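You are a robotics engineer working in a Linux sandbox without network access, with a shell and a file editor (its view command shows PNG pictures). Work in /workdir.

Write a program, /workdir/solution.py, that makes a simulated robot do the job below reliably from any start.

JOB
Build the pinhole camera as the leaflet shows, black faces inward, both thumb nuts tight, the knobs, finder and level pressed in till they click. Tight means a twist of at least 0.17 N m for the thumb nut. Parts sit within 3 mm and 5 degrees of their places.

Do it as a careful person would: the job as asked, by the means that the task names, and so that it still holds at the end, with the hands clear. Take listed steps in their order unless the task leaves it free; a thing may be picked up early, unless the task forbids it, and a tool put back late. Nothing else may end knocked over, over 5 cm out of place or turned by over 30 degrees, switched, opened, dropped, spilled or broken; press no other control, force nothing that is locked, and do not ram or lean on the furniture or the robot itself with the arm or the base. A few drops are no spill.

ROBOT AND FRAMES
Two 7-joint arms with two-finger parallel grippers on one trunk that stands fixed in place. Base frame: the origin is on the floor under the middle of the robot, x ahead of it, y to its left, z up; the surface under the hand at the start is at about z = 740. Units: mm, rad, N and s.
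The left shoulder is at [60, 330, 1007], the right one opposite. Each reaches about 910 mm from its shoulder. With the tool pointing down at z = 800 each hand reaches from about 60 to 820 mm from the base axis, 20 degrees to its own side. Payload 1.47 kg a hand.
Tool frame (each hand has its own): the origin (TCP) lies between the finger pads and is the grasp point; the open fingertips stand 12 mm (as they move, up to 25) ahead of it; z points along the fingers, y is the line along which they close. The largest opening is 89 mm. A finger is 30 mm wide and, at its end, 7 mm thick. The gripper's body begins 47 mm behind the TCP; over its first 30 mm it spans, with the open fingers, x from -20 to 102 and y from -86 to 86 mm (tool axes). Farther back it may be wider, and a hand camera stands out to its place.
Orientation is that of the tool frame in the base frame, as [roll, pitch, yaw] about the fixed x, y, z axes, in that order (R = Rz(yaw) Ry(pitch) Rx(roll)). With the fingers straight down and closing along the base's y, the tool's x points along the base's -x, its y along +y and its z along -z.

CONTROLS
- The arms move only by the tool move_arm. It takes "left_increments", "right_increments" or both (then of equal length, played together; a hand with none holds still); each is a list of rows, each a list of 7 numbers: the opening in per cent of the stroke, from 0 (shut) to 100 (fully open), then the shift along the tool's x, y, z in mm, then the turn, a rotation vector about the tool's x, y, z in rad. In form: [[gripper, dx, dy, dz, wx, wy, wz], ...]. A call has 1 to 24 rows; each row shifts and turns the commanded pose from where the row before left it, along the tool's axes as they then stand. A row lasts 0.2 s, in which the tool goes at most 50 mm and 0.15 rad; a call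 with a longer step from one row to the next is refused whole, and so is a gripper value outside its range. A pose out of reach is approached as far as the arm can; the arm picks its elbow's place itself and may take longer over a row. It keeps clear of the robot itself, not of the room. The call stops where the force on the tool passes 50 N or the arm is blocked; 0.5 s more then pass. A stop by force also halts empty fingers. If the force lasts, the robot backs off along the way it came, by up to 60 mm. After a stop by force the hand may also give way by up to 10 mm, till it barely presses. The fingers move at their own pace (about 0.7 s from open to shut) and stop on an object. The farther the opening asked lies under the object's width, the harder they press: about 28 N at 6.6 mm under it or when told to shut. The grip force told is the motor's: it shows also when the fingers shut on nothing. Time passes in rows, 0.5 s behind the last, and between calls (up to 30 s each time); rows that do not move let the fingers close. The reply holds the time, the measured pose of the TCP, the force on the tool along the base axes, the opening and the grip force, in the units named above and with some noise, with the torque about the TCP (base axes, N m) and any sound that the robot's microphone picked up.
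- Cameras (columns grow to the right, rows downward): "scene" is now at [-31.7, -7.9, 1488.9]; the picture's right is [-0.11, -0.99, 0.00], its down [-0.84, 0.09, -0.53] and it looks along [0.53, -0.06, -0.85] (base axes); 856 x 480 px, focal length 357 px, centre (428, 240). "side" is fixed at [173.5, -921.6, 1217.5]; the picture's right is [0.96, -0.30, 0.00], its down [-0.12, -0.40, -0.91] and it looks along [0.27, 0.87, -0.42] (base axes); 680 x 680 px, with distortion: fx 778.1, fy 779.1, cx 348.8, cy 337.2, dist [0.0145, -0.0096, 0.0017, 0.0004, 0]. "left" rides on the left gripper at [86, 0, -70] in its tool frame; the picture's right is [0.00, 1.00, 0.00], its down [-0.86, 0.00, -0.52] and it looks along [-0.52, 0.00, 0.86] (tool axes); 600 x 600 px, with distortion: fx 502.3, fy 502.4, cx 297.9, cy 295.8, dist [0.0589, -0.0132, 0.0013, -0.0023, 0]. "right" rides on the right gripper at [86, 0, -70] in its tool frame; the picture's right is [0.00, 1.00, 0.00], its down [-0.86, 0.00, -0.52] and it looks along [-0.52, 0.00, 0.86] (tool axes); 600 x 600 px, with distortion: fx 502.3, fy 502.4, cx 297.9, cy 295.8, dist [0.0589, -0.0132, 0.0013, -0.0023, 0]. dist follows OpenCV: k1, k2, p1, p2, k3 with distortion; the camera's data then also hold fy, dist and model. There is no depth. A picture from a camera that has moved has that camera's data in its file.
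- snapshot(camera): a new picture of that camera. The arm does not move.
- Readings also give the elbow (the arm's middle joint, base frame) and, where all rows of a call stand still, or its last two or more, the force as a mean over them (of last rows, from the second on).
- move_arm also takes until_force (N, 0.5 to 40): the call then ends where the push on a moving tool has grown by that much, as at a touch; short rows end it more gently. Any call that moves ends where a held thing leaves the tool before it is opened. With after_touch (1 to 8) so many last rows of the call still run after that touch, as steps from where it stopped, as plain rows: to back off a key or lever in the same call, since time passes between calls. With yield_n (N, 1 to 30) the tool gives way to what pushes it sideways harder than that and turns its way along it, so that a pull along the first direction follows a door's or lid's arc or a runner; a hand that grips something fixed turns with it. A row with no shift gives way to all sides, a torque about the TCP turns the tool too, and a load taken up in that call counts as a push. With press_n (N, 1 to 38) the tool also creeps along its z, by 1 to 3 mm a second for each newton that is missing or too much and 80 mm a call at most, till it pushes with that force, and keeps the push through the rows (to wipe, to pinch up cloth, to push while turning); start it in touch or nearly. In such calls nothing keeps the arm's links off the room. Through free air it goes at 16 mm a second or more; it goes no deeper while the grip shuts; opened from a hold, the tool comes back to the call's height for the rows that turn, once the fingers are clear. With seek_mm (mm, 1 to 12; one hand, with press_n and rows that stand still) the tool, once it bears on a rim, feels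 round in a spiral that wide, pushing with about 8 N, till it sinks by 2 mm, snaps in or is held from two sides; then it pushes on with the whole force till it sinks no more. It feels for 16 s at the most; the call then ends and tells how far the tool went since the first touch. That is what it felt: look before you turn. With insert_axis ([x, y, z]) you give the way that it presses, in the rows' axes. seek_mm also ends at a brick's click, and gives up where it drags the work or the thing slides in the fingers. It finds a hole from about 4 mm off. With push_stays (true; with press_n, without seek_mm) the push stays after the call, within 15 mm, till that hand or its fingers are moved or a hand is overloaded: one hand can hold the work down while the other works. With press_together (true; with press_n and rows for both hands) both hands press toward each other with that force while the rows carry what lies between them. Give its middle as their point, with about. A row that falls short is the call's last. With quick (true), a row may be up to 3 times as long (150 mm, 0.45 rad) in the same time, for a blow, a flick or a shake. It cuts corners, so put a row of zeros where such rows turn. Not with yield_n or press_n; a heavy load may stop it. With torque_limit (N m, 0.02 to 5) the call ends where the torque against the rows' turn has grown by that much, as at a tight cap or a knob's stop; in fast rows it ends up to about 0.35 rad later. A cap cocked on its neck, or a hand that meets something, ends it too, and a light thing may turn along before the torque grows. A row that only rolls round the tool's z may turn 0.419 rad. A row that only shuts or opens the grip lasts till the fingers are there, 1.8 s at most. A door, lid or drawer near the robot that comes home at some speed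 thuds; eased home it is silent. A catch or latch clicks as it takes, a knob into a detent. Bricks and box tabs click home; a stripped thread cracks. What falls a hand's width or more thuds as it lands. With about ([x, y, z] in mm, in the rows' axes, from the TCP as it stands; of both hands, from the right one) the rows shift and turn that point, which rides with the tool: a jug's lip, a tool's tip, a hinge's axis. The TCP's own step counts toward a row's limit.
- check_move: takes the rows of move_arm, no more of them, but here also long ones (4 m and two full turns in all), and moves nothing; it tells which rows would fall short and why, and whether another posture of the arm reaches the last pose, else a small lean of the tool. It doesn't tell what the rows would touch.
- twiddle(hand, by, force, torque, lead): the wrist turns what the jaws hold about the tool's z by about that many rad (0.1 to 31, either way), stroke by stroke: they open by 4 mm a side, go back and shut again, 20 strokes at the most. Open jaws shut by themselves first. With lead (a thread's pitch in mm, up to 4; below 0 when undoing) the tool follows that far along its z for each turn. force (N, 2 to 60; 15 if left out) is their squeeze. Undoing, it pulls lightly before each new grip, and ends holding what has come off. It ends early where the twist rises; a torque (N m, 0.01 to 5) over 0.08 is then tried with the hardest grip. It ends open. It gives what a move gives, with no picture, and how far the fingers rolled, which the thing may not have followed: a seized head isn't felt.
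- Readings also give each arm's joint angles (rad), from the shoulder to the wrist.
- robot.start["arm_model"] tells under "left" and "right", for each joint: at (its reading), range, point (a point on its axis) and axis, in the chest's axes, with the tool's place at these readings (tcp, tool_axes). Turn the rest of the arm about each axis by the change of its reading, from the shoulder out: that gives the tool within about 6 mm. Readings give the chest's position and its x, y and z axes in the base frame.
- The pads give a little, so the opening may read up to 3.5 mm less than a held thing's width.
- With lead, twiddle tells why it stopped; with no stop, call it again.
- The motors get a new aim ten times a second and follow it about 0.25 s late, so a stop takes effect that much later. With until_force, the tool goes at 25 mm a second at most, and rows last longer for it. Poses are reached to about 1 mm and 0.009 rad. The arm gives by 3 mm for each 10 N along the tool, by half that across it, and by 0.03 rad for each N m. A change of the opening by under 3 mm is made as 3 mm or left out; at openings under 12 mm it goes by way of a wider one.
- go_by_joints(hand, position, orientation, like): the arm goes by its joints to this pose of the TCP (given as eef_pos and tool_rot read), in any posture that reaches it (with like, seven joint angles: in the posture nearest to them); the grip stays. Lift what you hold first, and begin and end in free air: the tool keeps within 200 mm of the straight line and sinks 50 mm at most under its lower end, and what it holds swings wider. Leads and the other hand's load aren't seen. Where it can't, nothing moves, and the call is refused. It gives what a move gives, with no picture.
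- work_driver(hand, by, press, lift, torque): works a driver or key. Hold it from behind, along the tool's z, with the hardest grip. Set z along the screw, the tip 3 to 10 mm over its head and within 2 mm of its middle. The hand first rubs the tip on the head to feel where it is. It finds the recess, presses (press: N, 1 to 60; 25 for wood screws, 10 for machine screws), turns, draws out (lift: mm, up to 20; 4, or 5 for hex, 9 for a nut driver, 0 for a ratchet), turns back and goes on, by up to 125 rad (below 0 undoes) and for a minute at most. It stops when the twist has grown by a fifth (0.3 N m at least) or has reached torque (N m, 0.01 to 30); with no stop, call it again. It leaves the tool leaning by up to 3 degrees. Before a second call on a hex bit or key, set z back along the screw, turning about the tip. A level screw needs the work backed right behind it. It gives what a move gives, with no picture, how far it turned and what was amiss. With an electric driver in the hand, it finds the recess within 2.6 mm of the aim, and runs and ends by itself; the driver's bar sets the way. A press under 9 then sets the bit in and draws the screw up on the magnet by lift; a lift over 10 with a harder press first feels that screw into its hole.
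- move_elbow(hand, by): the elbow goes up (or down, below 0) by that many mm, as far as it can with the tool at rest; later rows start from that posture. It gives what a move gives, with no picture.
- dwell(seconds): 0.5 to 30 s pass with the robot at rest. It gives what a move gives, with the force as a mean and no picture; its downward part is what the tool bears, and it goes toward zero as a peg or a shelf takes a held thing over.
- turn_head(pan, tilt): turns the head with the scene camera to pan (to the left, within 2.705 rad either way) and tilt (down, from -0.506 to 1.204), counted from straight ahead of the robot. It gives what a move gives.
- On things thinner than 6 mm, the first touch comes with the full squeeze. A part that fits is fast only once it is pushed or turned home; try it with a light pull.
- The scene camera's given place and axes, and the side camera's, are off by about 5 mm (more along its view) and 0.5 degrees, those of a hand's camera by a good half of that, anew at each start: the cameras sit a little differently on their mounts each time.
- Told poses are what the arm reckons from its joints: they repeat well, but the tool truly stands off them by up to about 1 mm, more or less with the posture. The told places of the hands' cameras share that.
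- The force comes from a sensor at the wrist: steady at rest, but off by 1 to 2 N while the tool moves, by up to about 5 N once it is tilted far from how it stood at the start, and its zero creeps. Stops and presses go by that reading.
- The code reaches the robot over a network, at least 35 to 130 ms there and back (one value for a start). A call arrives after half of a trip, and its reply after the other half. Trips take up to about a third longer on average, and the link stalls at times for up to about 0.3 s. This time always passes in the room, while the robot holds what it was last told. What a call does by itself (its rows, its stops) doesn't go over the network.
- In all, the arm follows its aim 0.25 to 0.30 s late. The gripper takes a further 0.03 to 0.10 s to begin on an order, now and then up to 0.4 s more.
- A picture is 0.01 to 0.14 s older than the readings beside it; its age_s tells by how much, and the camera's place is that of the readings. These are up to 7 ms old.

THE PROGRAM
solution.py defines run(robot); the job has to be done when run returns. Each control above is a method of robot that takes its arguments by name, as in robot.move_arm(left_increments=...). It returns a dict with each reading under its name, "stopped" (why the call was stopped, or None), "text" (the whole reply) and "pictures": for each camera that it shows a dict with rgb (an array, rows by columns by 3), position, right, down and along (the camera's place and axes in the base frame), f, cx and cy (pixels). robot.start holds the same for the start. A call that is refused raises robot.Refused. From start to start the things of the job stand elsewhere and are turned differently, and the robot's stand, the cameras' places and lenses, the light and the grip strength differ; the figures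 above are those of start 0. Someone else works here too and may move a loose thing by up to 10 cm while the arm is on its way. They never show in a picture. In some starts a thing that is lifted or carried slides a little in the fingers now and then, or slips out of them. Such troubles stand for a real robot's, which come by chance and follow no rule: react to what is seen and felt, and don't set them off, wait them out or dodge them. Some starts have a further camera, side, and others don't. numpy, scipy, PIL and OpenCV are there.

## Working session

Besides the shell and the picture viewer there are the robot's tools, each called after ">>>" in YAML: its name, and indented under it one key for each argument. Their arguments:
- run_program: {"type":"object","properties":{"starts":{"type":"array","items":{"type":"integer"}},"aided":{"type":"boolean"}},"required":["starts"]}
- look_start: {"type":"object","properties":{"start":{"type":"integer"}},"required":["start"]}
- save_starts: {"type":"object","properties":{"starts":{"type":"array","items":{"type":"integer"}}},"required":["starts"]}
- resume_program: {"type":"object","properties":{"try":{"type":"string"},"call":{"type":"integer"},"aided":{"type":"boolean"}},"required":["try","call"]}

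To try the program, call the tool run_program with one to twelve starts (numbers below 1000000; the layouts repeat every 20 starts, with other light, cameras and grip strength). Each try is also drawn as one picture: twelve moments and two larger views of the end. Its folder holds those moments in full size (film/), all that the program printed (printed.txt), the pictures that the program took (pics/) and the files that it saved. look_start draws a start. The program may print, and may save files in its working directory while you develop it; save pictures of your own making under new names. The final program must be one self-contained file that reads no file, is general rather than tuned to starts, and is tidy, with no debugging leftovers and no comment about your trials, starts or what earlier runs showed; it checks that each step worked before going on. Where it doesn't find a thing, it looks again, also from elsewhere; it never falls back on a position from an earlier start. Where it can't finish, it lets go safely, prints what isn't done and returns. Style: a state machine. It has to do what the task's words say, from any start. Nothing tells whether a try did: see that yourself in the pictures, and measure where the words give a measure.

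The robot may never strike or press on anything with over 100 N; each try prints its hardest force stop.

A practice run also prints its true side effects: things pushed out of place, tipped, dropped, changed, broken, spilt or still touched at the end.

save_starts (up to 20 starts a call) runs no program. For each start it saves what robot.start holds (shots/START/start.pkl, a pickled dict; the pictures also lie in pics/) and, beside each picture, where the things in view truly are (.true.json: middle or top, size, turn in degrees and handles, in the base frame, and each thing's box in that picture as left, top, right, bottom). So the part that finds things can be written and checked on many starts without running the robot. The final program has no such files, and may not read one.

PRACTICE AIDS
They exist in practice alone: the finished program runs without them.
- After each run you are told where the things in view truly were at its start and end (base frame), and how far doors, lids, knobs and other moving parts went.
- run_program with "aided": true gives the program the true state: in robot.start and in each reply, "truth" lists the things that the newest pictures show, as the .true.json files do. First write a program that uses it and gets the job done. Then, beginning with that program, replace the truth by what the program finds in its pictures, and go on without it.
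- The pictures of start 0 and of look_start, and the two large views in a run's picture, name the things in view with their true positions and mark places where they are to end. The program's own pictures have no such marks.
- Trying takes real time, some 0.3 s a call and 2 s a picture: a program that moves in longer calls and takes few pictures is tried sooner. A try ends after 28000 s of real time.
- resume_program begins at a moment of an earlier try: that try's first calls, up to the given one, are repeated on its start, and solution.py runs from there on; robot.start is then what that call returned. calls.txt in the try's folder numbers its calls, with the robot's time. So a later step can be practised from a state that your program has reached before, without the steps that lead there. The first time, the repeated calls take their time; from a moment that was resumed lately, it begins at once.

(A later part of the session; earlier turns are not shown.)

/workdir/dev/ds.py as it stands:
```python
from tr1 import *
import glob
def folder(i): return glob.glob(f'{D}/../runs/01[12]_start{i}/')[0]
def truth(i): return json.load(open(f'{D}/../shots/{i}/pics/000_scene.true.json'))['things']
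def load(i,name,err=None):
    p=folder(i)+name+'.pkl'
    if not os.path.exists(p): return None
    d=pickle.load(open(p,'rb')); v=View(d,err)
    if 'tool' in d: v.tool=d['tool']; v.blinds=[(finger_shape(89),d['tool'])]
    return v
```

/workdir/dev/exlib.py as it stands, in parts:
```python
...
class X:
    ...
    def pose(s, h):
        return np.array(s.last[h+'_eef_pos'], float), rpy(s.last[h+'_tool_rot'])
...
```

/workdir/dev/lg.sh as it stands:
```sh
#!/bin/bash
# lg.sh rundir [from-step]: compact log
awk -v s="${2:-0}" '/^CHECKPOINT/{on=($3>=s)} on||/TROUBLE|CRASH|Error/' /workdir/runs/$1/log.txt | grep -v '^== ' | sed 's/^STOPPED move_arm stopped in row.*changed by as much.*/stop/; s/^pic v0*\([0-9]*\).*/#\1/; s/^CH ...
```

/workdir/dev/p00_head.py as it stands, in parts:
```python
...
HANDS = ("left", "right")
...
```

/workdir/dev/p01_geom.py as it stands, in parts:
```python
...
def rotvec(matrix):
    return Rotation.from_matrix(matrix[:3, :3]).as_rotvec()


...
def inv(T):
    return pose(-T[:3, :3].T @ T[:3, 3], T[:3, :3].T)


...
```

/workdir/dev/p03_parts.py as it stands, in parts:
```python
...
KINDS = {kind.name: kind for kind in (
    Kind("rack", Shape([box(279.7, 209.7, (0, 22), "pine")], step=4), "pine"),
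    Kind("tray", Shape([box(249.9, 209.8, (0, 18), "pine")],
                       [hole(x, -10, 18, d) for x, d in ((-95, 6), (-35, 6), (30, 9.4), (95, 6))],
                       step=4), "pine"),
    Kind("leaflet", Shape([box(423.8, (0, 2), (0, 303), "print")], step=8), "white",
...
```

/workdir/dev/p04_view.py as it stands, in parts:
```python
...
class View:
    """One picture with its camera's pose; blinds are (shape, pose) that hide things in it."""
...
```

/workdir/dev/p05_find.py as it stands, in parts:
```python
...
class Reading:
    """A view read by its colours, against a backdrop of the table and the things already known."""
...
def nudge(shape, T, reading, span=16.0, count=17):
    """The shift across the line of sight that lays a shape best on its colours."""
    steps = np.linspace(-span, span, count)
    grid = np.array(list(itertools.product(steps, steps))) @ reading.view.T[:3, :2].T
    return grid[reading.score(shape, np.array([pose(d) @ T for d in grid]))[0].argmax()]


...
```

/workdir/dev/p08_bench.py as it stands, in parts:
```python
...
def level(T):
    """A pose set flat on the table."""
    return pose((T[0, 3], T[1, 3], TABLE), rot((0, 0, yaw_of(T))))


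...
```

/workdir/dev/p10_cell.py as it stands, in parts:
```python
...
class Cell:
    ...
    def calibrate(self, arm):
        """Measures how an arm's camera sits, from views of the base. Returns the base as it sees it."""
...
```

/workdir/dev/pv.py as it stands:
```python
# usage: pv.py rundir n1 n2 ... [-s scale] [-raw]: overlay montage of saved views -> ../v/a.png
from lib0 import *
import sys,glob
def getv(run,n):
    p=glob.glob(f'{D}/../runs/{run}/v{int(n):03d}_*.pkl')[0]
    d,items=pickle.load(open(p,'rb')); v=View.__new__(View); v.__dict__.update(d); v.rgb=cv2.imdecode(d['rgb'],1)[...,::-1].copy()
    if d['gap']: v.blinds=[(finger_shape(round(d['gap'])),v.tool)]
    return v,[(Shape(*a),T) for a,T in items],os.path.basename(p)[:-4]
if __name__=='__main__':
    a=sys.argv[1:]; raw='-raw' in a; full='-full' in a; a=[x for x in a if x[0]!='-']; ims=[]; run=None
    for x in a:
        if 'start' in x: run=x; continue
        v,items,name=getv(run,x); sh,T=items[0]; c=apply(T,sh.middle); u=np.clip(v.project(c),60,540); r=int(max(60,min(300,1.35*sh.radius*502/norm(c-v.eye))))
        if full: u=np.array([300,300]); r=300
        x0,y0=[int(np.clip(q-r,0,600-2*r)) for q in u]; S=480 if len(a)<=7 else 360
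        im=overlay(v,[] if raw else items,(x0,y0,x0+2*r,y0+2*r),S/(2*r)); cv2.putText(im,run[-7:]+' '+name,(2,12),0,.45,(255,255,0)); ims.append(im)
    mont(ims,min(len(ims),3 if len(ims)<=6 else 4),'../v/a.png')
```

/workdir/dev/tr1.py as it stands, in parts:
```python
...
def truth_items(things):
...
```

View /workdir/start0/pics/000_side.png

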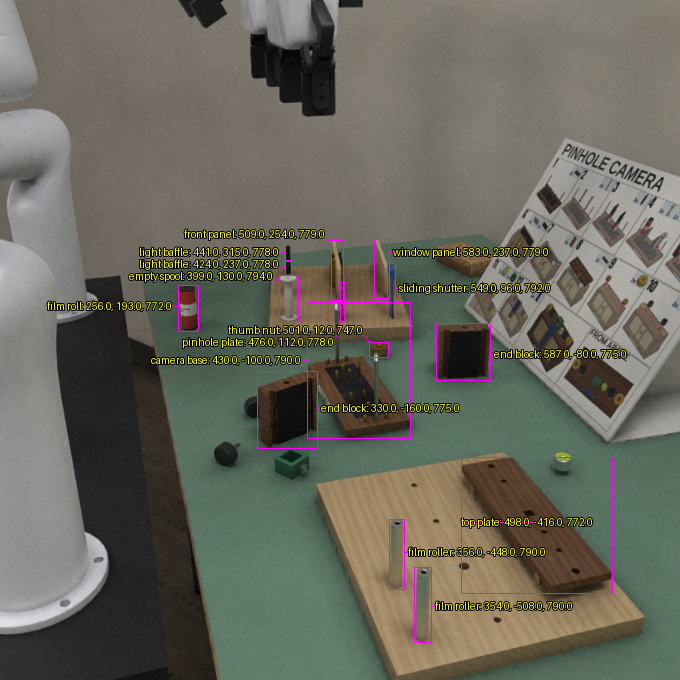

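View /workdir/v/leaf0.png

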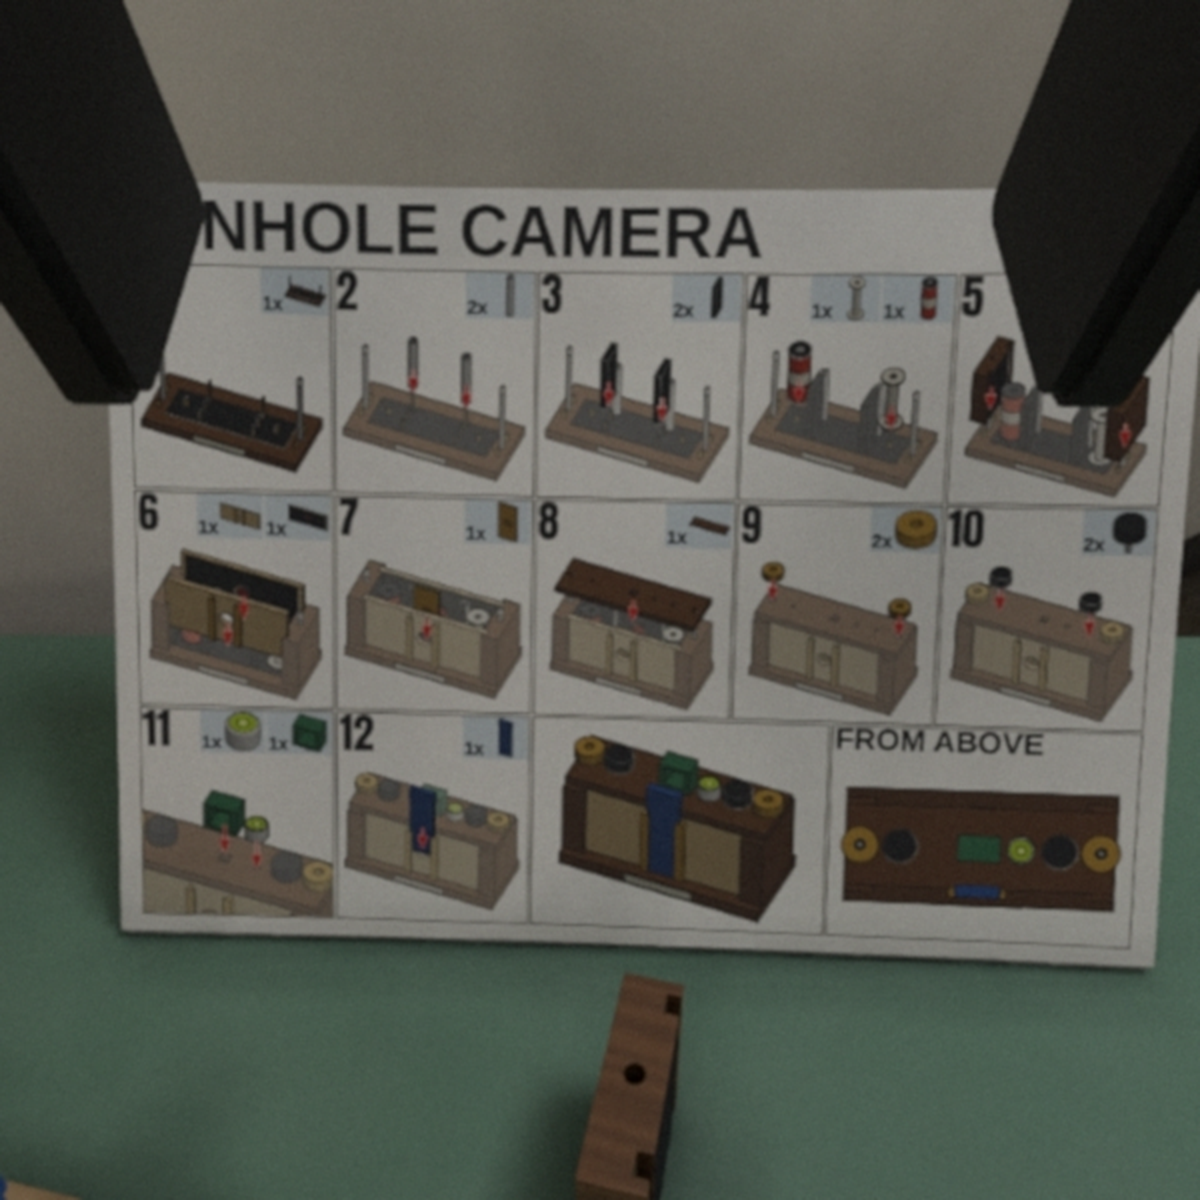

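```bash
cd /workdir/dev; cat show.py tr1.py; ./lg.sh 016_start3 2 | head -c 6000; cat ../runs/016_start3/printed.txt; ls ../runs/016_start3
```

```text
import pickle,sys,numpy as np,cv2
from PIL import Image
def L(p):
    if p.endswith('.pkl'): return pickle.load(open(p,'rb'))['rgb']
    return np.array(Image.open(p).convert('RGB'))
def gam(a,g=0.7): return (255*(a/255.)**g).astype(np.uint8)
def mont(ims,cols,out):
    h=max(i.shape[0] for i in ims); w=max(i.shape[1] for i in ims)
    rows=(len(ims)+cols-1)//cols
    M=np.zeros((rows*h,cols*w,3),np.uint8)
    for j,i in enumerate(ims): M[(j//cols)*h:(j//cols)*h+i.shape[0],(j%cols)*w:(j%cols)*w+i.shape[1]]=i
    Image.fromarray(M).save(out)
def up(a,s): return cv2.resize(a,None,fx=s,fy=s,interpolation=cv2.INTER_CUBIC)
from lib0 import *
import json
NM={'camera base':'base','light baffle':'baffle','film roller':'roller','empty spool':'spool','sliding shutter':'shutter'}
def truth_items(things):
    out=[]
    for x in things:
        k=KINDS[NM.get(x['name'],x['name'])]; R=rot((0,0,math.radians(x['yaw'])))
        if x['tilt']>20:
            if k.name!='front panel': continue
            out.append((k,[pose(np.array(x['centre'])-R@rot(r)@k.shape.middle,R@rot(r)) for r in (FACE,BACK)])); continue
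        if k.name=='end block': R=R@rot((0,0,math.pi))
        T=pose(x['centre'][:2]+[x['foot_top_z'][0]],R); out.append((k,[T]))
        if k.name=='window panel': T=T@inv(SLOTS['rack'][4][1]); T[2,3]=740; out.append((KINDS['rack'],[T]))
        if k.name=='top plate': T=T@inv(SLOTS['tray'][2][1]); T[2,3]=740; out.append((KINDS['tray'],[T]))
    return out
def matref(rgb):
    a=LINEAR[rgb[::4,::4]].reshape(-1,3)+1e-4
    m=(a[:,1]>1.25*a[:,0])&(a[:,1]>1.05*a[:,2])&(a[:,1]>.02)
    return np.median(a[m],0),m.mean()
if __name__=='__main__':
  for i in range(0,40,3):
    s=pickle.load(open(f'../shots/{i}/start.pkl','rb'))
    print(i,'side' in s['pictures'],[ (c,(matref(s['pictures'][c]['rgb'])[0]*100).round(1).tolist(),round(float(matref(s['pictures'][c]['rgb'])[1]),2)) for c in ('left','right','scene')], s['pictures']['left']['f'],s['pictures']['left']['rgb'].shape,s['pictures']['scene']['f'])
  ims=[pickle.load(open(f'../shots/{i}/start.pkl','rb'))['pictures'][c]['rgb'][::2,::2] for i in range(20,30) for c in('left','right')]
  mont(ims,5,'../v/a.png')
|CK step 2 baffle call 87|plan baffle left 2.45 tip [0.0 0.0 47.5] tilts 0.00 0.00 gap 24 early 0.00|approach baffle moved [0.4 -0.5 0.0] 0.14 zz 1.00 merit 1.67 0.94 0.73 -1.41|#9|gap 8.00 8 [0.0 0.1 0.3]|load [1.0 0.3 0.0] [-0.3 -0.1 0.1] 0.42 70|loose [0.8 0.4 0.4] [-0.4 -0.1 0.1] 0.69|base [0.6 0.6 0.0] 0.22 0.75|#10|load [-0.0 0.1 0.0] [-0.1 -0.0 0.0] 0.45 36|loose [-0.9 0.1 6.8] [-0.1 -4.6 0.0] 0.53|base [0.1 0.6 0.0] -0.03 0.73|#11|aligned [0.1 -0.1 18.5] [0.1 -0.2 -0.2]|stop|lowered 13.48 [-0.2 0.2 0.6]|load [0.6 0.0 0.0] [-0.0 0.1 0.0] 0.63 25|loose [0.3 0.0 0.2] [-0.0 0.3 0.0] 0.69|base [-0.2 -0.0 0.0] -0.01 0.73|#12|retry 1 [-0.5 0.2 17.0]|stop|lowered 14.10 [-0.3 0.4 0.9]|retry 2 [-0.2 -0.8 17.2]|stop|lowered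 13.90 [-0.1 0.0 0.6]|retry 3 [0.4 1.4 16.7]|stop|lowered 14.10 [0.0 -0.1 0.0]|retry 4 [0.9 0.2 16.8]|stop|lowered 14.10 [-0.2 0.0 0.6]|load [-0.2 -0.0 -0.0] [0.0 0.0 -0.0] 0.85 11|loose [0.3 0.0 -0.5] [-0.0 0.3 0.0] 0.88|base [0.1 0.0 0.0] 0.03 0.73|#13|retry 5 [-0.4 0.1 16.8]|stop|lowered 13.90 [-0.4 0.0 0.6]|retry 6 [0.4 -2.0 17.3]|stop|lowered 13.70 [-0.4 0.2 0.5]|retry 7 [0.5 2.2 17.1]|stop|lowered 14.30 [-0.3 0.0 0.5]|retry 8 [0.6 -0.5 17.1]|stop|lowered 13.90 [-0.3 -0.1 0.5]|load [0.2 0.0 -0.0] [-0.0 -0.1 0.0] 0.87 15|loose [0.7 0.0 -0.4] [-0.0 -0.1 0.0] 0.89|base [0.0 0.2 0.0] -0.02 0.71|#14|retry 9 [-0.7 1.1 17.0]|stop|lowered 14.20 [-0.5 0.0 0.5]|retry 10 [-0.9 -1.6 16.7]|stop|lowered 14.00 [-0.3 -0.1 0.6]|retry 11 [1.3 0.8 17.1]|stop|lowered 13.80 [-0.2 0.2 0.3]|TROUBLE the baffle sticks 13.8 mm over its seat|
Trouble: the baffle sticks 13.8 mm over its seat
calls.txt
ck00.pkl
ck01.pkl
ck02.pkl
film
film.png
log.txt
pics
printed.txt
solution.py
v001_approach.pkl
v002_sight.pkl
v003_sight.pkl
v004_verify.pkl
v005_approach.pkl
v006_sight.pkl
v007_sight.pkl
v008_verify.pkl
v009_approach.pkl
v010_sight.pkl
v011_sight.pkl
v012_sight.pkl
v013_sight.pkl
v014_sight.pkl
```

```bash
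cd /workdir/dev; export OMP_NUM_THREADS=1; python pv.py 016_start3 9 10 11 12 13 14
```

```text
(no output)
```

View /workdir/v/a.png

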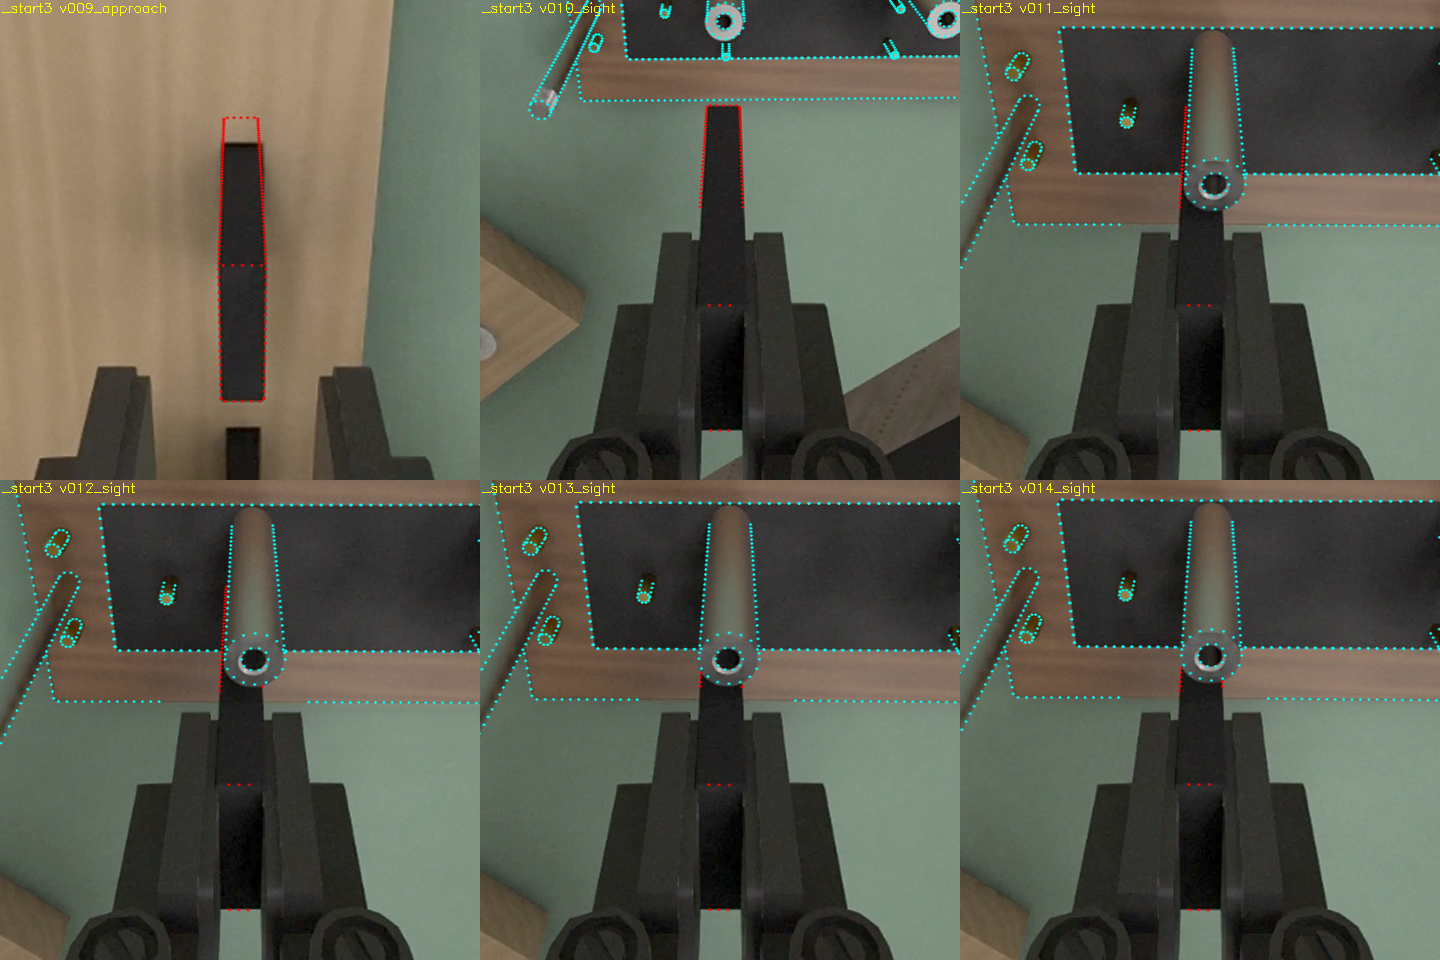

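```bash
cd /workdir/dev; export OMP_NUM_THREADS=1; cat > g3.py <<'E'
from pv import *
import sys
for n in sys.argv[2:]:
    v,items,name=getv(sys.argv[1],n); B=items[1][1]; P=items[0][1]
    print(name,'cam',(inv(B)@v.T)[:3,3],'part',(inv(B)@P)[:3,3],np.degrees(rotvec(inv(B)@P)),'tool',(inv(B)@v.tool)[:3,3],'H',(inv(v.tool)@P)[:3,3],'mount',(inv(v.tool)@v.T)[:3,3])
E
python g3.py 016_start3 10 11 12 13 14; python g3.py 016_start0 10 11 14 15; head -20 ../runs/016_start3/log.txt; sed -n 85,125p ../runs/016_start3/calls.txt | cut -c1-200
```

```text
v010_sight cam [-30.93  79.72 259.24] part [-31.9   -6.55 114.55] [-0.15 -0.39 -0.65] tool [-32.78  -7.06 187.48] H [ 0.6   0.9  72.92] mount [ 86.71   1.08 -71.86]
v011_sight cam [-32.69  79.21 176.25] part [-33.55  -6.19  31.  ] [ 0.21 -0.14 -0.15] tool [-34.17  -7.12 103.93] H [ 0.54  1.07 72.92] mount [ 86.71   1.08 -71.86]
v012_sight cam [-32.65  78.07 176.15] part [-33.4   -6.71  31.43] [ 0.26 -0.17 -0.14] tool [-34.08  -8.27 103.84] H [ 1.17  1.12 72.41] mount [ 86.71   1.08 -71.86]
v013_sight cam [-30.91  78.37 175.65] part [-32.7   -7.36  31.18] [-0.03  0.22 -0.16] tool [-32.88  -8.33 103.79] H [ 0.96  1.11 72.6 ] mount [ 86.71   1.08 -71.86]
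v014_sight cam [-31.39  77.8  175.95] part [-33.1   -7.73  31.66] [-0.07  0.21 -0.14] tool [-33.3   -8.89 104.07] H [ 1.13  1.12 72.4 ] mount [ 86.71   1.08 -71.86]
v010_sight cam [-32.49  76.27 253.75] part [-30.83  -8.39 116.13] [-1.58 -0.13  0.09] tool [-31.28  -8.11 187.74] H [-0.17  0.5  71.61] mount [ 84.27  -0.96 -66.15]
v011_sight cam [-32.3   74.24 171.9 ] part [-31.35  -6.69  32.06] [-0.05  0.18  0.09] tool [-31.46  -8.35 103.65] H [-0.14  0.58 71.61] mount [ 84.27  -0.96 -66.15]
v014_sight cam [ 30.14 -91.16 258.6 ] part [ 31.43  -7.92 115.2 ] [ -0.04  -0.08 179.64] tool [ 31.73  -6.55 187.76] H [ 1.53  0.66 72.55] mount [ 84.44   0.89 -71.04]
v015_sight cam [ 29.51 -90.65 174.7 ] part [30.53 -7.56 31.25] [  0.03   0.09 179.73] tool [ 30.91  -6.09 103.81] H [ 1.6   0.7  72.55] mount [ 84.44   0.89 -71.04]
== survey call 0 t 0 real 0
== set_up call 19 t 24 real 40
calibrate left 4 (0.78 0.73)
fingers 0.00 [0.3 0.9 -2.5] [0.3 0.4 -1.4] 739.99
calibrate right 4 (0.78 0.75)
fingers 0.00 [-0.0 0.1 -1.2] [0.7 2.9 -0.8] 739.56
((base [492.7 -30.3 790.2]) (leaflet [859.5 47.4 871.7]) (tray [555.0 -273.7 749.0]) (rack [555.4 291.1 751.0]) (front panel [623.5 471.5 774.8]) (end block [334.7 -176.8 775.0]) (end block [740.5 127.1 775.0]) (film roll [677.4 47.7 772.5]) (finder [696.3 -239.7 749.0]) (level [438.0 -231.3 748.5]) (thumb nut [404.3 -189.1 747.0]) (thumb nut [597.6 103.1 747.0]) (knob [414.4 -440.4 752.1]) (knob [724.0 -197.5 755.4]))
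== choose call 45 t 69 real 123
CHECKPOINT step 0 roller call 45
== make_plan call 45 t 69 real 123
plan roller right 1.49 tip [0.0 0.0 43.0] tilts 0.00 0.00 gap 26.50 early 0.00
== approach call 46 t 69 real 134
approach roller moved [-0.4 -0.6 0.0] 1.96 zz 1.00 merit 0.75 0.12 0.69 -0.28
pic v001_approach
== grip call 49 t 81 real 139
gap 9.50 10.50 [0.0 -0.3 0.0]
== carry call 54 t 88 real 150
load [0.1 0.1 -0.0] [-0.1 0.2 -0.0] 0.58 65
loose [-0.3 0.1 0.3] [-0.1 0.6 0.0] 0.61
base [-0.1 -0.3 0.0] -0.22 0.79
85 125.2 s move_arm
86 126.2 s move_arm
87 126.4 s snapshot
88 127.7 s check_move
89 131.1 s move_arm
90 131.2 s check_move
91 131.3 s check_move
92 135.1 s move_arm
93 135.2 s snapshot
94 136.3 s move_arm
95 138.5 s move_arm
96 139.5 s move_arm
97 140.5 s move_arm
98 141.7 s move_arm
99 142.9 s move_arm
100 143.1 s check_move
101 146.3 s move_arm
102 146.4 s snapshot
103 148.5 s move_arm
104 148.6 s snapshot
105 149.8 s move_arm
106 151.8 s move_arm
107 152.8 s move_arm
108 152.9 s snapshot
109 154.0 s move_arm
110 155.0 s move_arm
111 156.0 s move_arm
112 157.8 s move_arm
113 158.8 s move_arm
114 159.8 s move_arm
115 161.6 s move_arm
116 162.6 s move_arm
117 163.6 s move_arm
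118 165.4 s move_arm
119 166.4 s move_arm
120 167.4 s move_arm
121 168.4 s move_arm
122 170.2 s move_arm
123 171.2 s move_arm
124 171.3 s snapshot
125 172.4 s move_arm
```

```bash
cd /workdir/dev; export OMP_NUM_THREADS=1; cat > g4.py <<'E'
from pv import *
for run,ckn,vn in (('016_start3',2,8),('016_start3',1,4),('016_start0',2,8),('016_start0',3,12)):
    d=pickle.load(open(f'../runs/{run}/ck{ckn:02d}.pkl','rb')); v,items,name=getv(run,vn)
    for a in d['arms']:
        print(name,a['hand'],(inv(a['T'])@v.tool)[:3,3],np.degrees(rotvec(inv(a['T'])@v.tool)),'mount',a['mount'][:3,3],'bias',a['bias'][:3,3])
E
python g4.py; cat ../runs/016_start3/pics/*_left.json | head -30; ls ../runs/016_start3/pics | head -40; grep -n "seat" ../runs/016_start3/solution.py | head -40
```

```text
v008_verify left [-118.31  454.17  277.38] [-15.27 -29.04  56.33] mount [ 86.34   1.73 -70.43] bias [ 0.36 -0.36  0.01]
v008_verify right [-0.77 -0.32  0.15] [-0.09 -0.11 -0.02] mount [ 86.56   0.48 -68.37] bias [-0.36  0.36  0.44]
v004_verify left [-83.64 408.27 299.58] [-15.42 -28.87  56.34] mount [ 86.34   1.73 -70.43] bias [ 0.36 -0.36  0.01]
v004_verify right [-0.64 -0.18 -0.05] [-0.03  0.04 -0.08] mount [ 86.56   0.48 -68.37] bias [-0.36  0.36  0.44]
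v008_verify left [-149.8   521.28  254.29] [-24.1  -23.84  87.83] mount [ 87.3    0.11 -70.3 ] bias [ 0.35 -0.59 -0.14]
v008_verify right [-0.36  0.19  0.12] [ 0.16 -0.05 -0.03] mount [ 86.56   0.24 -68.67] bias [-0.35  0.59  0.67]
v012_verify left [-169.91  458.8   236.82] [  0.18 -29.65  -0.26] mount [ 87.3    0.11 -70.3 ] bias [ 0.35 -0.59 -0.14]
v012_verify right [-0.99 -0.29  0.23] [ 0.17 -0.03 -0.05] mount [ 86.56   0.24 -68.67] bias [-0.35  0.59  0.67]
{"position": [354.5, 140.9, 1133.3], "right": [-0.0007, 1.0, -0.0007], "down": [0.8564, 0.001, 0.5164], "along": [0.5164, -0.0003, -0.8564], "f": 502.3, "cx": 297.9, "cy": 295.8, "fy": 502.4, "dist": [0.0589, -0.0132, 0.0013, -0.0023, 0], "model": "radial", "age_s": 0.026}{"position": [479.5, 392.8, 1281.1], "right": [0.0012, -1.0, 0.0005], "down": [-1.0, -0.0012, -0.004], "along": [0.004, -0.0005, -1.0], "f": 502.3, "cx": 297.9, "cy": 295.8, "fy": 502.4, "dist": [0.0589, -0.0132, 0.0013, -0.0023, 0], "model": "radial", "age_s": 0.046}{"position": [489.5, 122.1, 1280.3], "right": [-0.1993, -0.98, -0.0001], "down": [-0.98, 0.1993, -0.0018], "along": [0.0018, -0.0002, -1.0], "f": 502.3, "cx": 297.9, "cy": 295.8, "fy": 502.4, "dist": [0.0589, -0.0132, 0.0013, -0.0023, 0], "model": "radial", "age_s": 0.038}{"position": [518.1, -42.3, 1034.3], "right": [-0.4989, -0.8667, -0.0026], "down": [-0.8628, 0.4964, 0.0963], "along": [-0.0822, 0.0503, -0.9953], "f": 502.3, "cx": 297.9, "cy": 295.8, "fy": 502.4, "dist": [0.0589, -0.0132, 0.0013, -0.0023, 0], "model": "radial", "age_s": 0.025}{"position": [555.5, 76.9, 981.6], "right": [0.8656, -0.5007, -0.0037], "down": [-0.4288, -0.745, 0.5109], "along": [-0.2586, -0.4407, -0.8596], "f": 502.3, "cx": 297.9, "cy": 295.8, "fy": 502.4, "dist": [0.0589, -0.0132, 0.0013, -0.0023, 0], "model":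 "radial", "age_s": 0.045}{"position": [630.0, -105.5, 958.7], "right": [-0.4979, -0.8672, -0.0017], "down": [-0.6636, 0.3797, 0.6445], "along": [-0.5583, 0.3221, -0.7645], "f": 502.3, "cx": 297.9, "cy": 295.8, "fy": 502.4, "dist": [0.0589, -0.0132, 0.0013, -0.0023, 0], "model": "radial", "age_s": 0.033}{"position": [388.5, -93.1, 980.9], "right": [-0.4981, 0.8671, -0.0015], "down": [0.7423, 0.4272, 0.5162], "along": [0.4483, 0.256, -0.8565], "f": 502.3, "cx": 297.9, "cy": 295.8, "fy": 502.4, "dist": [0.0589, -0.0132, 0.0013, -0.0023, 0], "model": "radial", "age_s": 0.048}{"position": [479.8, 221.3, 932.5], "right": [-1.0, 0.0062, -0.003], "down": [0.0037, 0.8557, 0.5175], "along": [0.0058, 0.5175, -0.8557], "f": 502.3, "cx": 297.9, "cy": 295.8, "fy": 502.4, "dist": [0.0589, -0.0132, 0.0013, -0.0023, 0], "model": "radial", "age_s": 0.041}{"position": [573.1, -60.4, 997.8], "right": [-0.6864, -0.7273, 0.0006], "down": [-0.6214, 0.5869, 0.519], "along": [-0.3778, 0.3559, -0.8547], "f": 502.3, "cx": 297.9, "cy": 295.8, "fy": 502.4, "dist": [0.0589, -0.0132, 0.0013, -0.0023, 0], "model": "radial", "age_s": 0.039}{"position": [574.0, -58.2, 914.8], "right": [-0.68, -0.7332, -0.0053], "down": [-0.6311, 0.5815, 0.5135], "along": [-0.3735, 0.3525, -0.8581], "f": 502.3, "cx": 297.9, "cy": 295.8, "fy": 502.4, "dist": [0.0589, -0.0132, 0.0013, -0.0023, 0], "model": "radial", "age_s": 0.047}{"position": [572.9, -57.5, 914.7], "right": [-0.6799, -0.7333, -0.0051], "down": [-0.631, 0.5815, 0.5136], "along": [-0.3737, 0.3524, -0.858], "f": 502.3, "cx": 297.9, "cy": 295.8, "fy": 502.4, "dist": [0.0589, -0.0132, 0.0013, -0.0023, 0], "model": "radial", "age_s": 0.052}{"position": [572.1, -58.9, 914.2], "right": [-0.6798, -0.7333, -0.0119], "down": [-0.6316, 0.577, 0.5179], "along": [-0.3729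, 0.3597, -0.8553], "f": 502.3, "cx": 297.9, "cy": 295.8, "fy": 502.4, "dist": [0.0589, -0.0132, 0.0013, -0.0023, 0], "model": "radial", "age_s": 0.051}{"position": [572.0, -58.0, 914.5], "right": [-0.6797, -0.7334, -0.0118], "down": [-0.6316, 0.5771, 0.5177], "along": [-0.3729, 0.3593, -0.8555], "f": 502.3, "cx": 297.9, "cy": 295.8, "fy": 502.4, "dist": [0.0589, -0.0132, 0.0013, -0.0023, 0], "model": "radial", "age_s": 0.021}000_left.json
000_left.png
000_right.json
000_right.png
000_scene.json
000_scene.png
000_side.json
000_side.png
005_right.json
005_right.png
010_left.json
010_left.png
013_right.json
013_right.png
019_left.json
019_left.png
023_scene.json
023_scene.png
027_left.json
027_left.png
030_left.json
030_left.png
034_left.json
034_left.png
037_left.json
037_left.png
044_right.json
044_right.png
048_right.json
048_right.png
051_right.json
051_right.png
055_right.json
055_right.png
060_right.json
060_right.png
070_right.json
070_right.png
072_right.json
072_right.png
296:# back, z up from the part's seat.
372:    spin: its likeness under turns about z (1, 2 or 0 for round). entry: heights over its seat
373:    where it meets something to go on or into. fall: how far over its seat it may be let go.
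474:# The leaflet's steps in their order: each part with its seat in the base's frame.
1484:    """Ways to let a part go: the opening, the height over its seat, and their cost."""
1723:        self.step = self.thing = self.plan = self.seat = None
1785:        seat = (self.bench.base.T @ STEPS[self.step][1])[:3, 3]
1789:        self.thing, self.views = min(things, key=lambda thing: norm(thing.middle - seat)), []
1809:        solids, seat = bench.solids(self.thing), bench.base.T @ STEPS[self.step][1]
1811:        places = Sites([seat @ likeness for likeness in kind.likenesses()[:24]], solids, kind.fall)
1815:                self.plan, self.seat = plan, inv(bench.base.T) @ plan.place.part
1867:    def over_seat(self, height):
1868:        """The tool's pose that holds the part so high over its seat."""
1869:        return raised(self.bench.base.T @ self.seat @ inv(self.arm.load[1]), height)
1873:        return apply(inv(self.over_seat(0)) @ self.bench.base.T @ STEPS[self.step][1], (0, 0, self.kind.shape.lo[2]))
1876:        return self.arm.T[2, 3] - self.over_seat(0)[2, 3]
1888:        top = self.bench.base.kind.shape.hi[2] - self.seat[2, 3] - self.kind.shape.lo[2]
1889:        if not self.travel(self.arm, cleared(self.over_seat(top + 15), self.arm.balls(), self.obstacles())):
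1896:        arm.follow([self.over_seat(self.height()), self.over_seat(hover)], stride=20, rest=1)
1899:            goal = self.over_seat(hover)
1904:        note("aligned", (inv(self.bench.base.T) @ arm.T @ arm.load[1] - self.seat)[:3, 3], rotvec(inv(self.bench.base.T @ self.seat) @ arm.T @ arm.load[1]) * 57.3)  #D
1908:        """Lowers the part to a height over its seat, slowly where it meets something."""
1933:            raise Trouble(f"the {self.kind.name} sticks {height:.1f} mm over its seat")
1942:        arm.settle(pose(aside) @ self.over_seat(height + 3), self.foot())
1944:        note("retry", self.jams, (inv(self.bench.base.T) @ arm.T @ arm.load[1] - self.seat)[:3, 3])  #D
1968:        self.locate_base(view, [(shape, self.bench.base.T @ self.seat)])
1969:        seat = self.bench.base.T @ self.seat
1970:        T, share, count = fit(shape, seat, [view], (0.7, 0.7, 3, 0.02, 0.02, 0.02), about=seat[:3, 3],
1972:        note("verify", (inv(seat) @ T)[:3, 3], rotvec(inv(seat) @ T) * 57.3, share, count)  #D
```

```bash
cd /workdir/dev; export OMP_NUM_THREADS=1; cat ex6.py | head -40; cat > g5.py <<'E'
from ds import *
for i in (20,21,23,25,32):
    s=pickle.load(open(f'../shots/{i}/start.pkl','rb'))
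    for h in HANDS:
        T=pose(s[h+'_eef_pos'],Rotation.from_euler('xyz',s[h+'_tool_rot']).as_matrix())
        m0=inv(T)@View(s['pictures'][h]).told
        print(i,h,'start',m0[:3,3],np.degrees(rotvec(m0)))
        for n in ('s0','s1','c0','c1','c2','c3'):
            v=load(i,f'{h}_{n}')
            if v: m=inv(v.tool)@v.told; print('     ',n,m[:3,3],np.degrees(rotvec(inv(m0)@m)),'world',v.tool[:3,:3]@(m[:3,3]-[86,0,-70]))
E
python g5.py | head -50
```

```text
import pickle, time
_LOG=open('log.txt','a')
def log(*a): print(*a,file=_LOG,flush=True)
def run(robot):
    rig=Rig(robot)
    t0=robot.start['truth']; t0=t0['things'] if isinstance(t0,dict) else t0
    b=[x for x in t0 if x['name']=='camera base'][0]
    solids=[(Shape([box(900,1400,(0,105),'pine')],step=500),shift(500,0,740))]
    def snap(arm,name):
        p=robot.snapshot(camera=arm.hand)['pictures'][arm.hand]
        d={k:(np.array(p[k]) if k=='rgb' else p[k]) for k in p.keys()}
        d['tool']=arm.T; d['gap']=arm.gap; d['mount']=arm.mount
        pickle.dump(d,open(name+'.pkl','wb'))
    def go(arm,T,tag):
        t=time.time()
        path=next(routes(arm,arm.aim,arm.q,T,solids),None)
        if path is None: log(tag,'no route'); return False
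        t1=time.time(); ok=arm.reaches(path); t2=time.time()
        if not ok: log(tag,'check fails'); return False
        Q=arm.chain.solve([T],arm.q)[0][0]
        ok=arm.follow(path,rest=1)
        log(tag,ok,len(path),np.round(apart(T,arm.T),3),np.round(arm.q,2),np.round(Q,2),'%.2f %.2f %.2f'%(t1-t,t2-t1,time.time()-t2))
        return ok
    def park(arm):
        go(arm,arm.viewpoint(np.array([480,arm.side*390,740.]),540,0,0),'park')
    A=rig.arms
    order=sorted(A,key=lambda a:-a.side*a.T[1,3])
    for arm in order:
        park(arm); snap(arm,arm.hand+'_s0')
    for arm in order:
        go(arm,arm.viewpoint(np.array([490,arm.side*120,740.]),540,-arm.side*.2,0),'s1'); snap(arm,arm.hand+'_s1')
        c=np.array(b['centre'],float); c[2]=775
        rad=math.atan2(c[1]-arm.side*330,c[0]-60)
        for k,(h,lean,far) in enumerate(((0,0.1,260),(1.9,0.54,240),(0,0.7,240),(-1.9,0.54,240))):
            if go(arm,arm.viewpoint(c,far,rad+h,lean),f'c{k}'): snap(arm,f'{arm.hand}_c{k}')
        park(arm)
    p=robot.snapshot(camera='scene')['pictures']['scene']
    pickle.dump({k:(np.array(p[k]) if k=='rgb' else p[k]) for k in p.keys()},open('scene.pkl','wb'))
20 left start [ 87.44   1.01 -70.53] [-24.45 -24.37  87.56]
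      s0 [ 85.72  -1.16 -70.65] [-0.06 -0.09 -0.06] world [-0.57  1.16  0.41]
      s1 [ 85.66  -1.11 -71.09] [-0.03 -0.05 -0.03] world [-0.62  1.26  0.76]
      c0 [ 85.55  -0.26 -71.03] [-0.05  0.03  0.01] world [-0.35  0.82  0.74]
      c1 [ 86.83  -1.08 -70.6 ] [ 0.05 -0.1   0.03] world [-0.52  1.26  0.6 ]
      c2 [ 84.62  -0.09 -70.5 ] [ 0.04 -0.01 -0.03] world [-0.77  1.03  0.71]
      c3 [ 86.47   1.19 -70.43] [-0.    0.01 -0.02] world [-0.88  0.93  0.43]
20 right start [ 86.5    0.08 -68.2 ] [-24.34 -24.4   87.53]
      s0 [ 85.47  -0.51 -68.83] [-0.08  0.08 -0.02] world [ 0.15  0.51 -1.28]
      s1 [ 85.24   0.18 -68.51] [-0.07 -0.01  0.06] world [ 0.15 -0.15 -1.67]
      c0 [ 85.62  -0.12 -68.62] [-0.05  0.01 -0.01] world [ 0.15  0.23 -1.41]
      c1 [ 86.89   0.1  -68.37] [0.02 0.02 0.06] world [-0.63  0.64 -1.63]
      c2 [ 86.37  -0.31 -68.56] [-0.09  0.07  0.03] world [-0.04  0.34 -1.48]
      c3 [ 85.93   0.15 -68.34] [0.01 0.12 0.05] world [-0.17  0.03 -1.66]
21 left start [ 85.66   1.37 -70.77] [-24.28 -24.31  87.53]
      s0 [ 87.29  -1.44 -69.92] [-0.21  0.05  0.14] world [1.14 1.44 0.59]
      s1 [ 87.15  -1.52 -70.5 ] [-0.19  0.07  0.15] world [1.02 1.35 1.02]
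      c0 [ 86.6   -1.73 -70.81] [-0.13  0.05  0.09] world [1.09 1.35 0.99]
      c1 [ 87.79   0.49 -70.45] [-0.19 -0.04  0.02] world [0.9  1.62 0.46]
      c2 [ 86.18  -1.85 -70.62] [-0.15  0.1   0.1 ] world [1.23 1.42 0.58]
      c3 [ 84.77   0.61 -70.53] [-0.08  0.1   0.01] world [0.58 1.25 0.53]
21 right start [ 86.16   0.13 -67.97] [-24.37 -24.26  87.62]
      s0 [ 85.31  -0.57 -68.22] [-0.22 -0.02  0.02] world [ 0.32  0.58 -1.88]
      s1 [ 85.35   0.03 -68.23] [-0.22 -0.11 -0.07] world [ 0.35  0.04 -1.86]
      c0 [ 85.54  -0.   -68.15] [-0.13 -0.11 -0.02] world [ 0.27  0.26 -1.86]
      c1 [ 86.27   0.47 -68.03] [-0.   -0.07 -0.01] world [-0.04  0.54 -1.97]
      c2 [ 86.95  -0.21 -67.84] [-0.24 -0.08 -0.07] world [ 0.27  0.58 -2.28]
      c3 [ 85.89  -0.47 -68.14] [-0.17  0.06  0.06] world [ 0.39  0.3  -1.86]
23 left start [ 85.5    0.88 -70.6 ] [-24.23 -24.33  87.58]
      s0 [ 87.38  -0.87 -69.74] [-0.25  0.12  0.07] world [1.32 0.87 0.48]
      s1 [ 86.8   -0.87 -69.99] [-0.25  0.12  0.06] world [0.86 0.72 0.4 ]
      c0 [ 86.72  -1.43 -70.8 ] [-0.21  0.22  0.08] world [1.15 0.9  1.03]
      c1 [ 87.35   0.24 -70.6 ] [-0.27 -0.01 -0.03] world [0.7  1.18 0.6 ]
      c2 [ 86.35  -1.14 -70.55] [-0.2   0.13  0.07] world [1.07 0.6  0.49]
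      c3 [ 85.02   0.29 -70.7 ] [-0.01  0.12  0.12] world [0.69 0.76 0.7 ]
23 right start [ 86.24   0.06 -68.93] [-24.28 -24.42  87.64]
      s0 [ 85.64  -0.17 -68.74] [-0.2   0.16 -0.02] world [ 0.34  0.16 -1.27]
      s1 [ 85.45  -0.42 -68.84] [-0.2   0.08 -0.06] world [ 0.05  0.44 -1.28]
      c0 [ 85.97   0.27 -68.96] [-0.26  0.03  0.02] world [ 0.5   0.02 -0.95]
      c1 [ 86.43   0.39 -68.97] [ 0.04 -0.03 -0.1 ] world [-0.11  0.57 -1.03]
      c2 [ 86.41  -0.21 -68.55] [-0.23 -0.   -0.03] world [ 0.02  0.28 -1.49]
      c3 [ 86.07  -0.05 -68.34] [-0.06  0.16  0.05] world [ 0.06 -0.06 -1.66]
25 left start [ 86.7    1.58 -70.7 ] [-24.38 -24.38  87.62]
      s0 [ 86.16  -1.77 -70.81] [-0.05  0.   -0.05] world [-0.28  1.77  0.78]
      s1 [ 86.48  -1.2  -71.76] [-0.03  0.   -0.03] world [-0.25  1.28  1.76]
      c0 [ 85.44  -1.08 -71.59] [-0.03 -0.03 -0.01] world [-0.46  1.54  1.2 ]
      c1 [ 87.45  -0.71 -70.86] [ 0.07 -0.08 -0.1 ] world [-0.38  1.57  0.87]
      c2 [ 84.78  -0.72 -70.34] [-0.06  0.03 -0.04] world [-0.61  1.22  0.52]
      c3 [ 85.35   1.66 -70.64] [-0.06  0.15 -0.06] world [-0.55  1.7   0.63]
25 right start [ 86.39   0.36 -68.56] [-24.37 -24.34  87.55]
```

```bash
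cd /workdir/dev; export OMP_NUM_THREADS=1; cat c4.py; cat > g6.py <<'E'
from ds import *
import sys
sh=KINDS['base'].shape
for i in map(int,sys.argv[1:]):
    Tt=[Ts[0] for k,Ts in truth_items(truth(i)) if k.name=='base'][0]
    s=pickle.load(open(f'../shots/{i}/start.pkl','rb'))
    for h in HANDS:
      out=f'{i} {h:5s}'
      for mode in (0,1):
        views=[v for v in (load(i,f'{h}_c{k}') for k in range(4)) if v]
        R0=Rotation.from_matrix(np.array([[0,1,0],[-.8572,0,-.515],[-.515,0,.8572]]).T).as_matrix()
        if mode:
            for v in views: v.told=v.tool@pose((86,0,-70),R0)
        rd=[Reading(v) for v in views]; T=level(Tt)
        for _ in range(2):
            for v in views: v.T=v.told
            offs=[-nudge(sh,level(T),r) for r in rd]
            err,T,share=calibrate(sh,level(T),views,offs)
        res=np.array([(v.T-v.told@err)[:3,3] for v in views])
        out+=f' | {share:.3f} rms {res.std():.2f} dT {(T-Tt)[:3,3]} tilt {np.degrees(rotvec(T@inv(level(T))))[:2]} e {err[:3,3]}'
      print(out,flush=True)
E
python g6.py 20 21 22 23 24 25 & python g6.py 26 27 28 29 30 31 > /tmp/b.txt; wait; cat /tmp/b.txt
```

```text
from ds import *
import sys,time
M=pickle.load(open('mounts.pkl','rb'))
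for i in map(int,sys.argv[1:]):
    t=time.time()
    views=[load(i,f'{h}_{n}') for h in HANDS for n in('s0','s1')]
    b=Bench(); b.survey(views,load(i,'scene'),('base',))
    T0=[T[0] for k,T in truth_items(truth(i)) if k.name=='base'][0]
    if not b.named('base'): print(i,'no base'); continue
    T=b.named('base')[0].T; sh=KINDS['base'].shape; s=f'{i} {time.time()-t:.1f}s {np.round(apart(T,T0),2)}'
    for h in HANDS:
        vs=[v for v in (load(i,f'{h}_c{k}') for k in range(4)) if v]
        t=time.time()
        rs=[Reading(v) for v in vs]
        def cal(U):
            for _ in range(2):
                for v in vs: v.T=v.told
                U=pose((*U[:2,3],TABLE),rot((0,0,yaw_of(U))))
                E,U,q=calibrate(sh,U,vs,[-nudge(sh,U,r) for r in rs])
            return E,U,q
        r=[cal(U) for U in (T,T@turn(z=math.pi))]
        r.sort(key=lambda x:-x[2]); E,U,q=r[0]
        s+=f' | {len(vs)} q {q:.3f} {r[1][2]:.3f} dE {np.round(apart(E,M[i,h])[0],2)} dT {(U-T0)[:3,3]} {math.degrees(apart(U,T0)[1]):.1f} {time.time()-t:.1f}s'
    print(s,flush=True)
20 left  | 0.782 rms 0.13 dT [-1.4   1.23 -0.05] tilt [-0.02  0.12] e [ 0.23 -1.1  -1.03] | 0.780 rms 0.20 dT [-0.56  0.09 -0.34] tilt [-0.01  0.11] e [ 0.06 -1.36 -1.33]
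20 right | 0.807 rms 0.26 dT [-0.62  0.14 -0.91] tilt [-0.06  0.08] e [ 3.73  1.76 -2.23] | 0.805 rms 0.22 dT [-0.04 -0.05 -0.43] tilt [-0.07  0.04] e [ 4.2   1.06 -1.51]
21 left  | 0.767 rms 0.19 dT [0.54 0.83 0.35] tilt [-0.03  0.08] e [-1.03  3.34  0.26] | 0.765 rms 0.18 dT [-0.05 -0.54  0.03] tilt [0.01 0.03] e [-1.16  3.35 -0.2 ]
21 right | 0.757 rms 0.22 dT [ 0.33  0.25 -0.79] tilt [0.04 0.06] e [ 0.   -0.22 -5.5 ] | 0.756 rms 0.17 dT [ 0.65 -0.12 -0.12] tilt [ 0.03 -0.04] e [-0.05 -0.9  -4.52]
22 left  | 0.773 rms 0.22 dT [1.34 1.12 0.4 ] tilt [-0.18 -0.17] e [-1.66 -0.66 -4.02] | 0.773 rms 0.15 dT [ 1.61 -0.2   0.18] tilt [-0.13 -0.09] e [-1.59 -0.67 -4.65]
22 right | 0.746 rms 0.22 dT [ 0.56  0.8  -0.32] tilt [-0.03 -0.15] e [0.88 2.02 3.53] | 0.745 rms 0.14 dT [0.78 1.04 0.33] tilt [ 0.02 -0.05] e [0.88 1.23 4.47]
23 left  | 0.763 rms 0.18 dT [-0.08 -0.13 -0.26] tilt [-0.1   0.15] e [ 0.72 -1.05  1.03] | 0.761 rms 0.27 dT [-0.36 -0.81 -0.5 ] tilt [-0.08  0.04] e [ 0.36 -1.08  0.48]
23 right | 0.788 rms 0.17 dT [-0.09 -0.4  -0.36] tilt [0.02 0.19] e [ 1.96  1.32 -2.51] | 0.789 rms 0.27 dT [ 0.55 -0.38  0.2 ] tilt [0.09 0.06] e [ 1.98  0.73 -2.04]
24 left  | 0.766 rms 0.24 dT [ 1.49 -0.97  0.19] tilt [0.02 0.02] e [-0.71 -0.21  0.15] | 0.765 rms 0.12 dT [-0.4  -0.31 -0.25] tilt [-0.08  0.1 ] e [-0.57 -0.42 -0.32]
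24 right | 0.764 rms 0.24 dT [ 0.66 -0.08 -0.81] tilt [ 0.03 -0.1 ] e [ 0.73  0.27 -3.61] | 0.764 rms 0.15 dT [ 0.26 -0.33 -0.12] tilt [-0.07 -0.01] e [ 0.54 -0.3  -2.9 ]
25 left  | 0.791 rms 0.20 dT [-0.45  1.45 -0.01] tilt [0.01 0.06] e [1.63 0.54 0.42] | 0.792 rms 0.24 dT [ 0.25 -0.47 -0.42] tilt [-0.05  0.01] e [1.72 0.74 0.01]
25 right | 0.778 rms 0.27 dT [ 0.89  0.16 -0.76] tilt [ 0.08 -0.07] e [-1.6  -2.26 -0.76] | 0.778 rms 0.23 dT [ 1.35 -0.47 -0.09] tilt [ 0.02 -0.1 ] e [-2.   -2.99  0.03]
26 left  | 0.778 rms 0.12 dT [1.54 0.2  0.13] tilt [-0.02  0.02] e [-0.8  -0.14 -4.82] | 0.775 rms 0.10 dT [-0.01  0.29 -0.05] tilt [0.04 0.03] e [-0.9  -0.18 -5.39]
26 right | 0.778 rms 0.25 dT [ 0.31  0.04 -0.89] tilt [-0.06  0.01] e [1.1  3.56 1.99] | 0.779 rms 0.13 dT [ 0.01  0.02 -0.09] tilt [-0.    0.01] e [1.21 2.95 2.67]
27 left  | 0.771 rms 0.07 dT [ 0.11 -1.79  0.23] tilt [ 0.05 -0.01] e [-0.74  0.79  0.85] | 0.769 rms 0.06 dT [ 0.18 -0.55  0.08] tilt [-0.03 -0.06] e [-0.86  0.94  0.3 ]
27 right | 0.800 rms 0.28 dT [ 0.09 -0.36 -0.79] tilt [0.04 0.08] e [ 0.    3.28 -2.96] | 0.799 rms 0.18 dT [ 0.18  0.1  -0.17] tilt [0.02 0.03] e [-0.05  2.74 -2.04]
28 left  | 0.775 rms 0.22 dT [ 0.5   1.25 -0.35] tilt [0.12 0.08] e [-1.63  0.56 -0.91] | 0.774 rms 0.16 dT [-0.7   0.52 -0.6 ] tilt [0.11 0.05] e [-1.67  0.55 -1.37]
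28 right | 0.776 rms 0.24 dT [-0.33  0.   -0.75] tilt [-0.05  0.05] e [ 2.   -2.45 -3.5 ] | 0.777 rms 0.16 dT [-0.51 -0.36 -0.01] tilt [-0.07  0.01] e [ 2.13 -3.05 -2.62]
29 left  | 0.781 rms 0.20 dT [0.81 0.06 0.06] tilt [-0.09 -0.04] e [ 0.11 -1.06 -1.85] | 0.780 rms 0.16 dT [-0.5   0.24 -0.02] tilt [-0.  0.] e [ 0.26 -1.08 -2.46]
29 right | 0.776 rms 0.14 dT [-0.37  0.86 -0.37] tilt [0.04 0.04] e [-1.8   2.58 -0.81] | 0.777 rms 0.13 dT [-0.76  0.97  0.02] tilt [0.07 0.07] e [-2.11  1.91 -0.12]
30 left  | 0.779 rms 0.21 dT [ 0.87  0.4  -0.04] tilt [-0.15 -0.03] e [-1.45  4.31 -1.7 ] | 0.781 rms 0.20 dT [ 0.82 -0.59 -0.36] tilt [-0.08  0.01] e [-0.98  3.87 -1.84]
30 right | 0.791 rms 0.18 dT [ 0.65  1.07 -0.57] tilt [ 0.11 -0.03] e [-0.09  2.08 -6.21] | 0.792 rms 0.24 dT [ 0.52  0.87 -0.01] tilt [0.12 0.01] e [-0.01  1.54 -5.81]
31 left  | 0.778 rms 0.21 dT [-0.36  1.67  0.49] tilt [0.06 0.03] e [1.75 0.55 2.47] | 0.777 rms 0.20 dT [ 0.31 -0.15  0.15] tilt [ 0.03 -0.01] e [1.49 0.27 2.06]
31 right | 0.767 rms 0.22 dT [-0.65 -0.33 -0.86] tilt [ 0.01 -0.03] e [-0.11  1.55 -4.18] | 0.767 rms 0.20 dT [-0.02 -0.63 -0.17] tilt [-0.02 -0.09] e [-0.78  0.84 -3.35]
```

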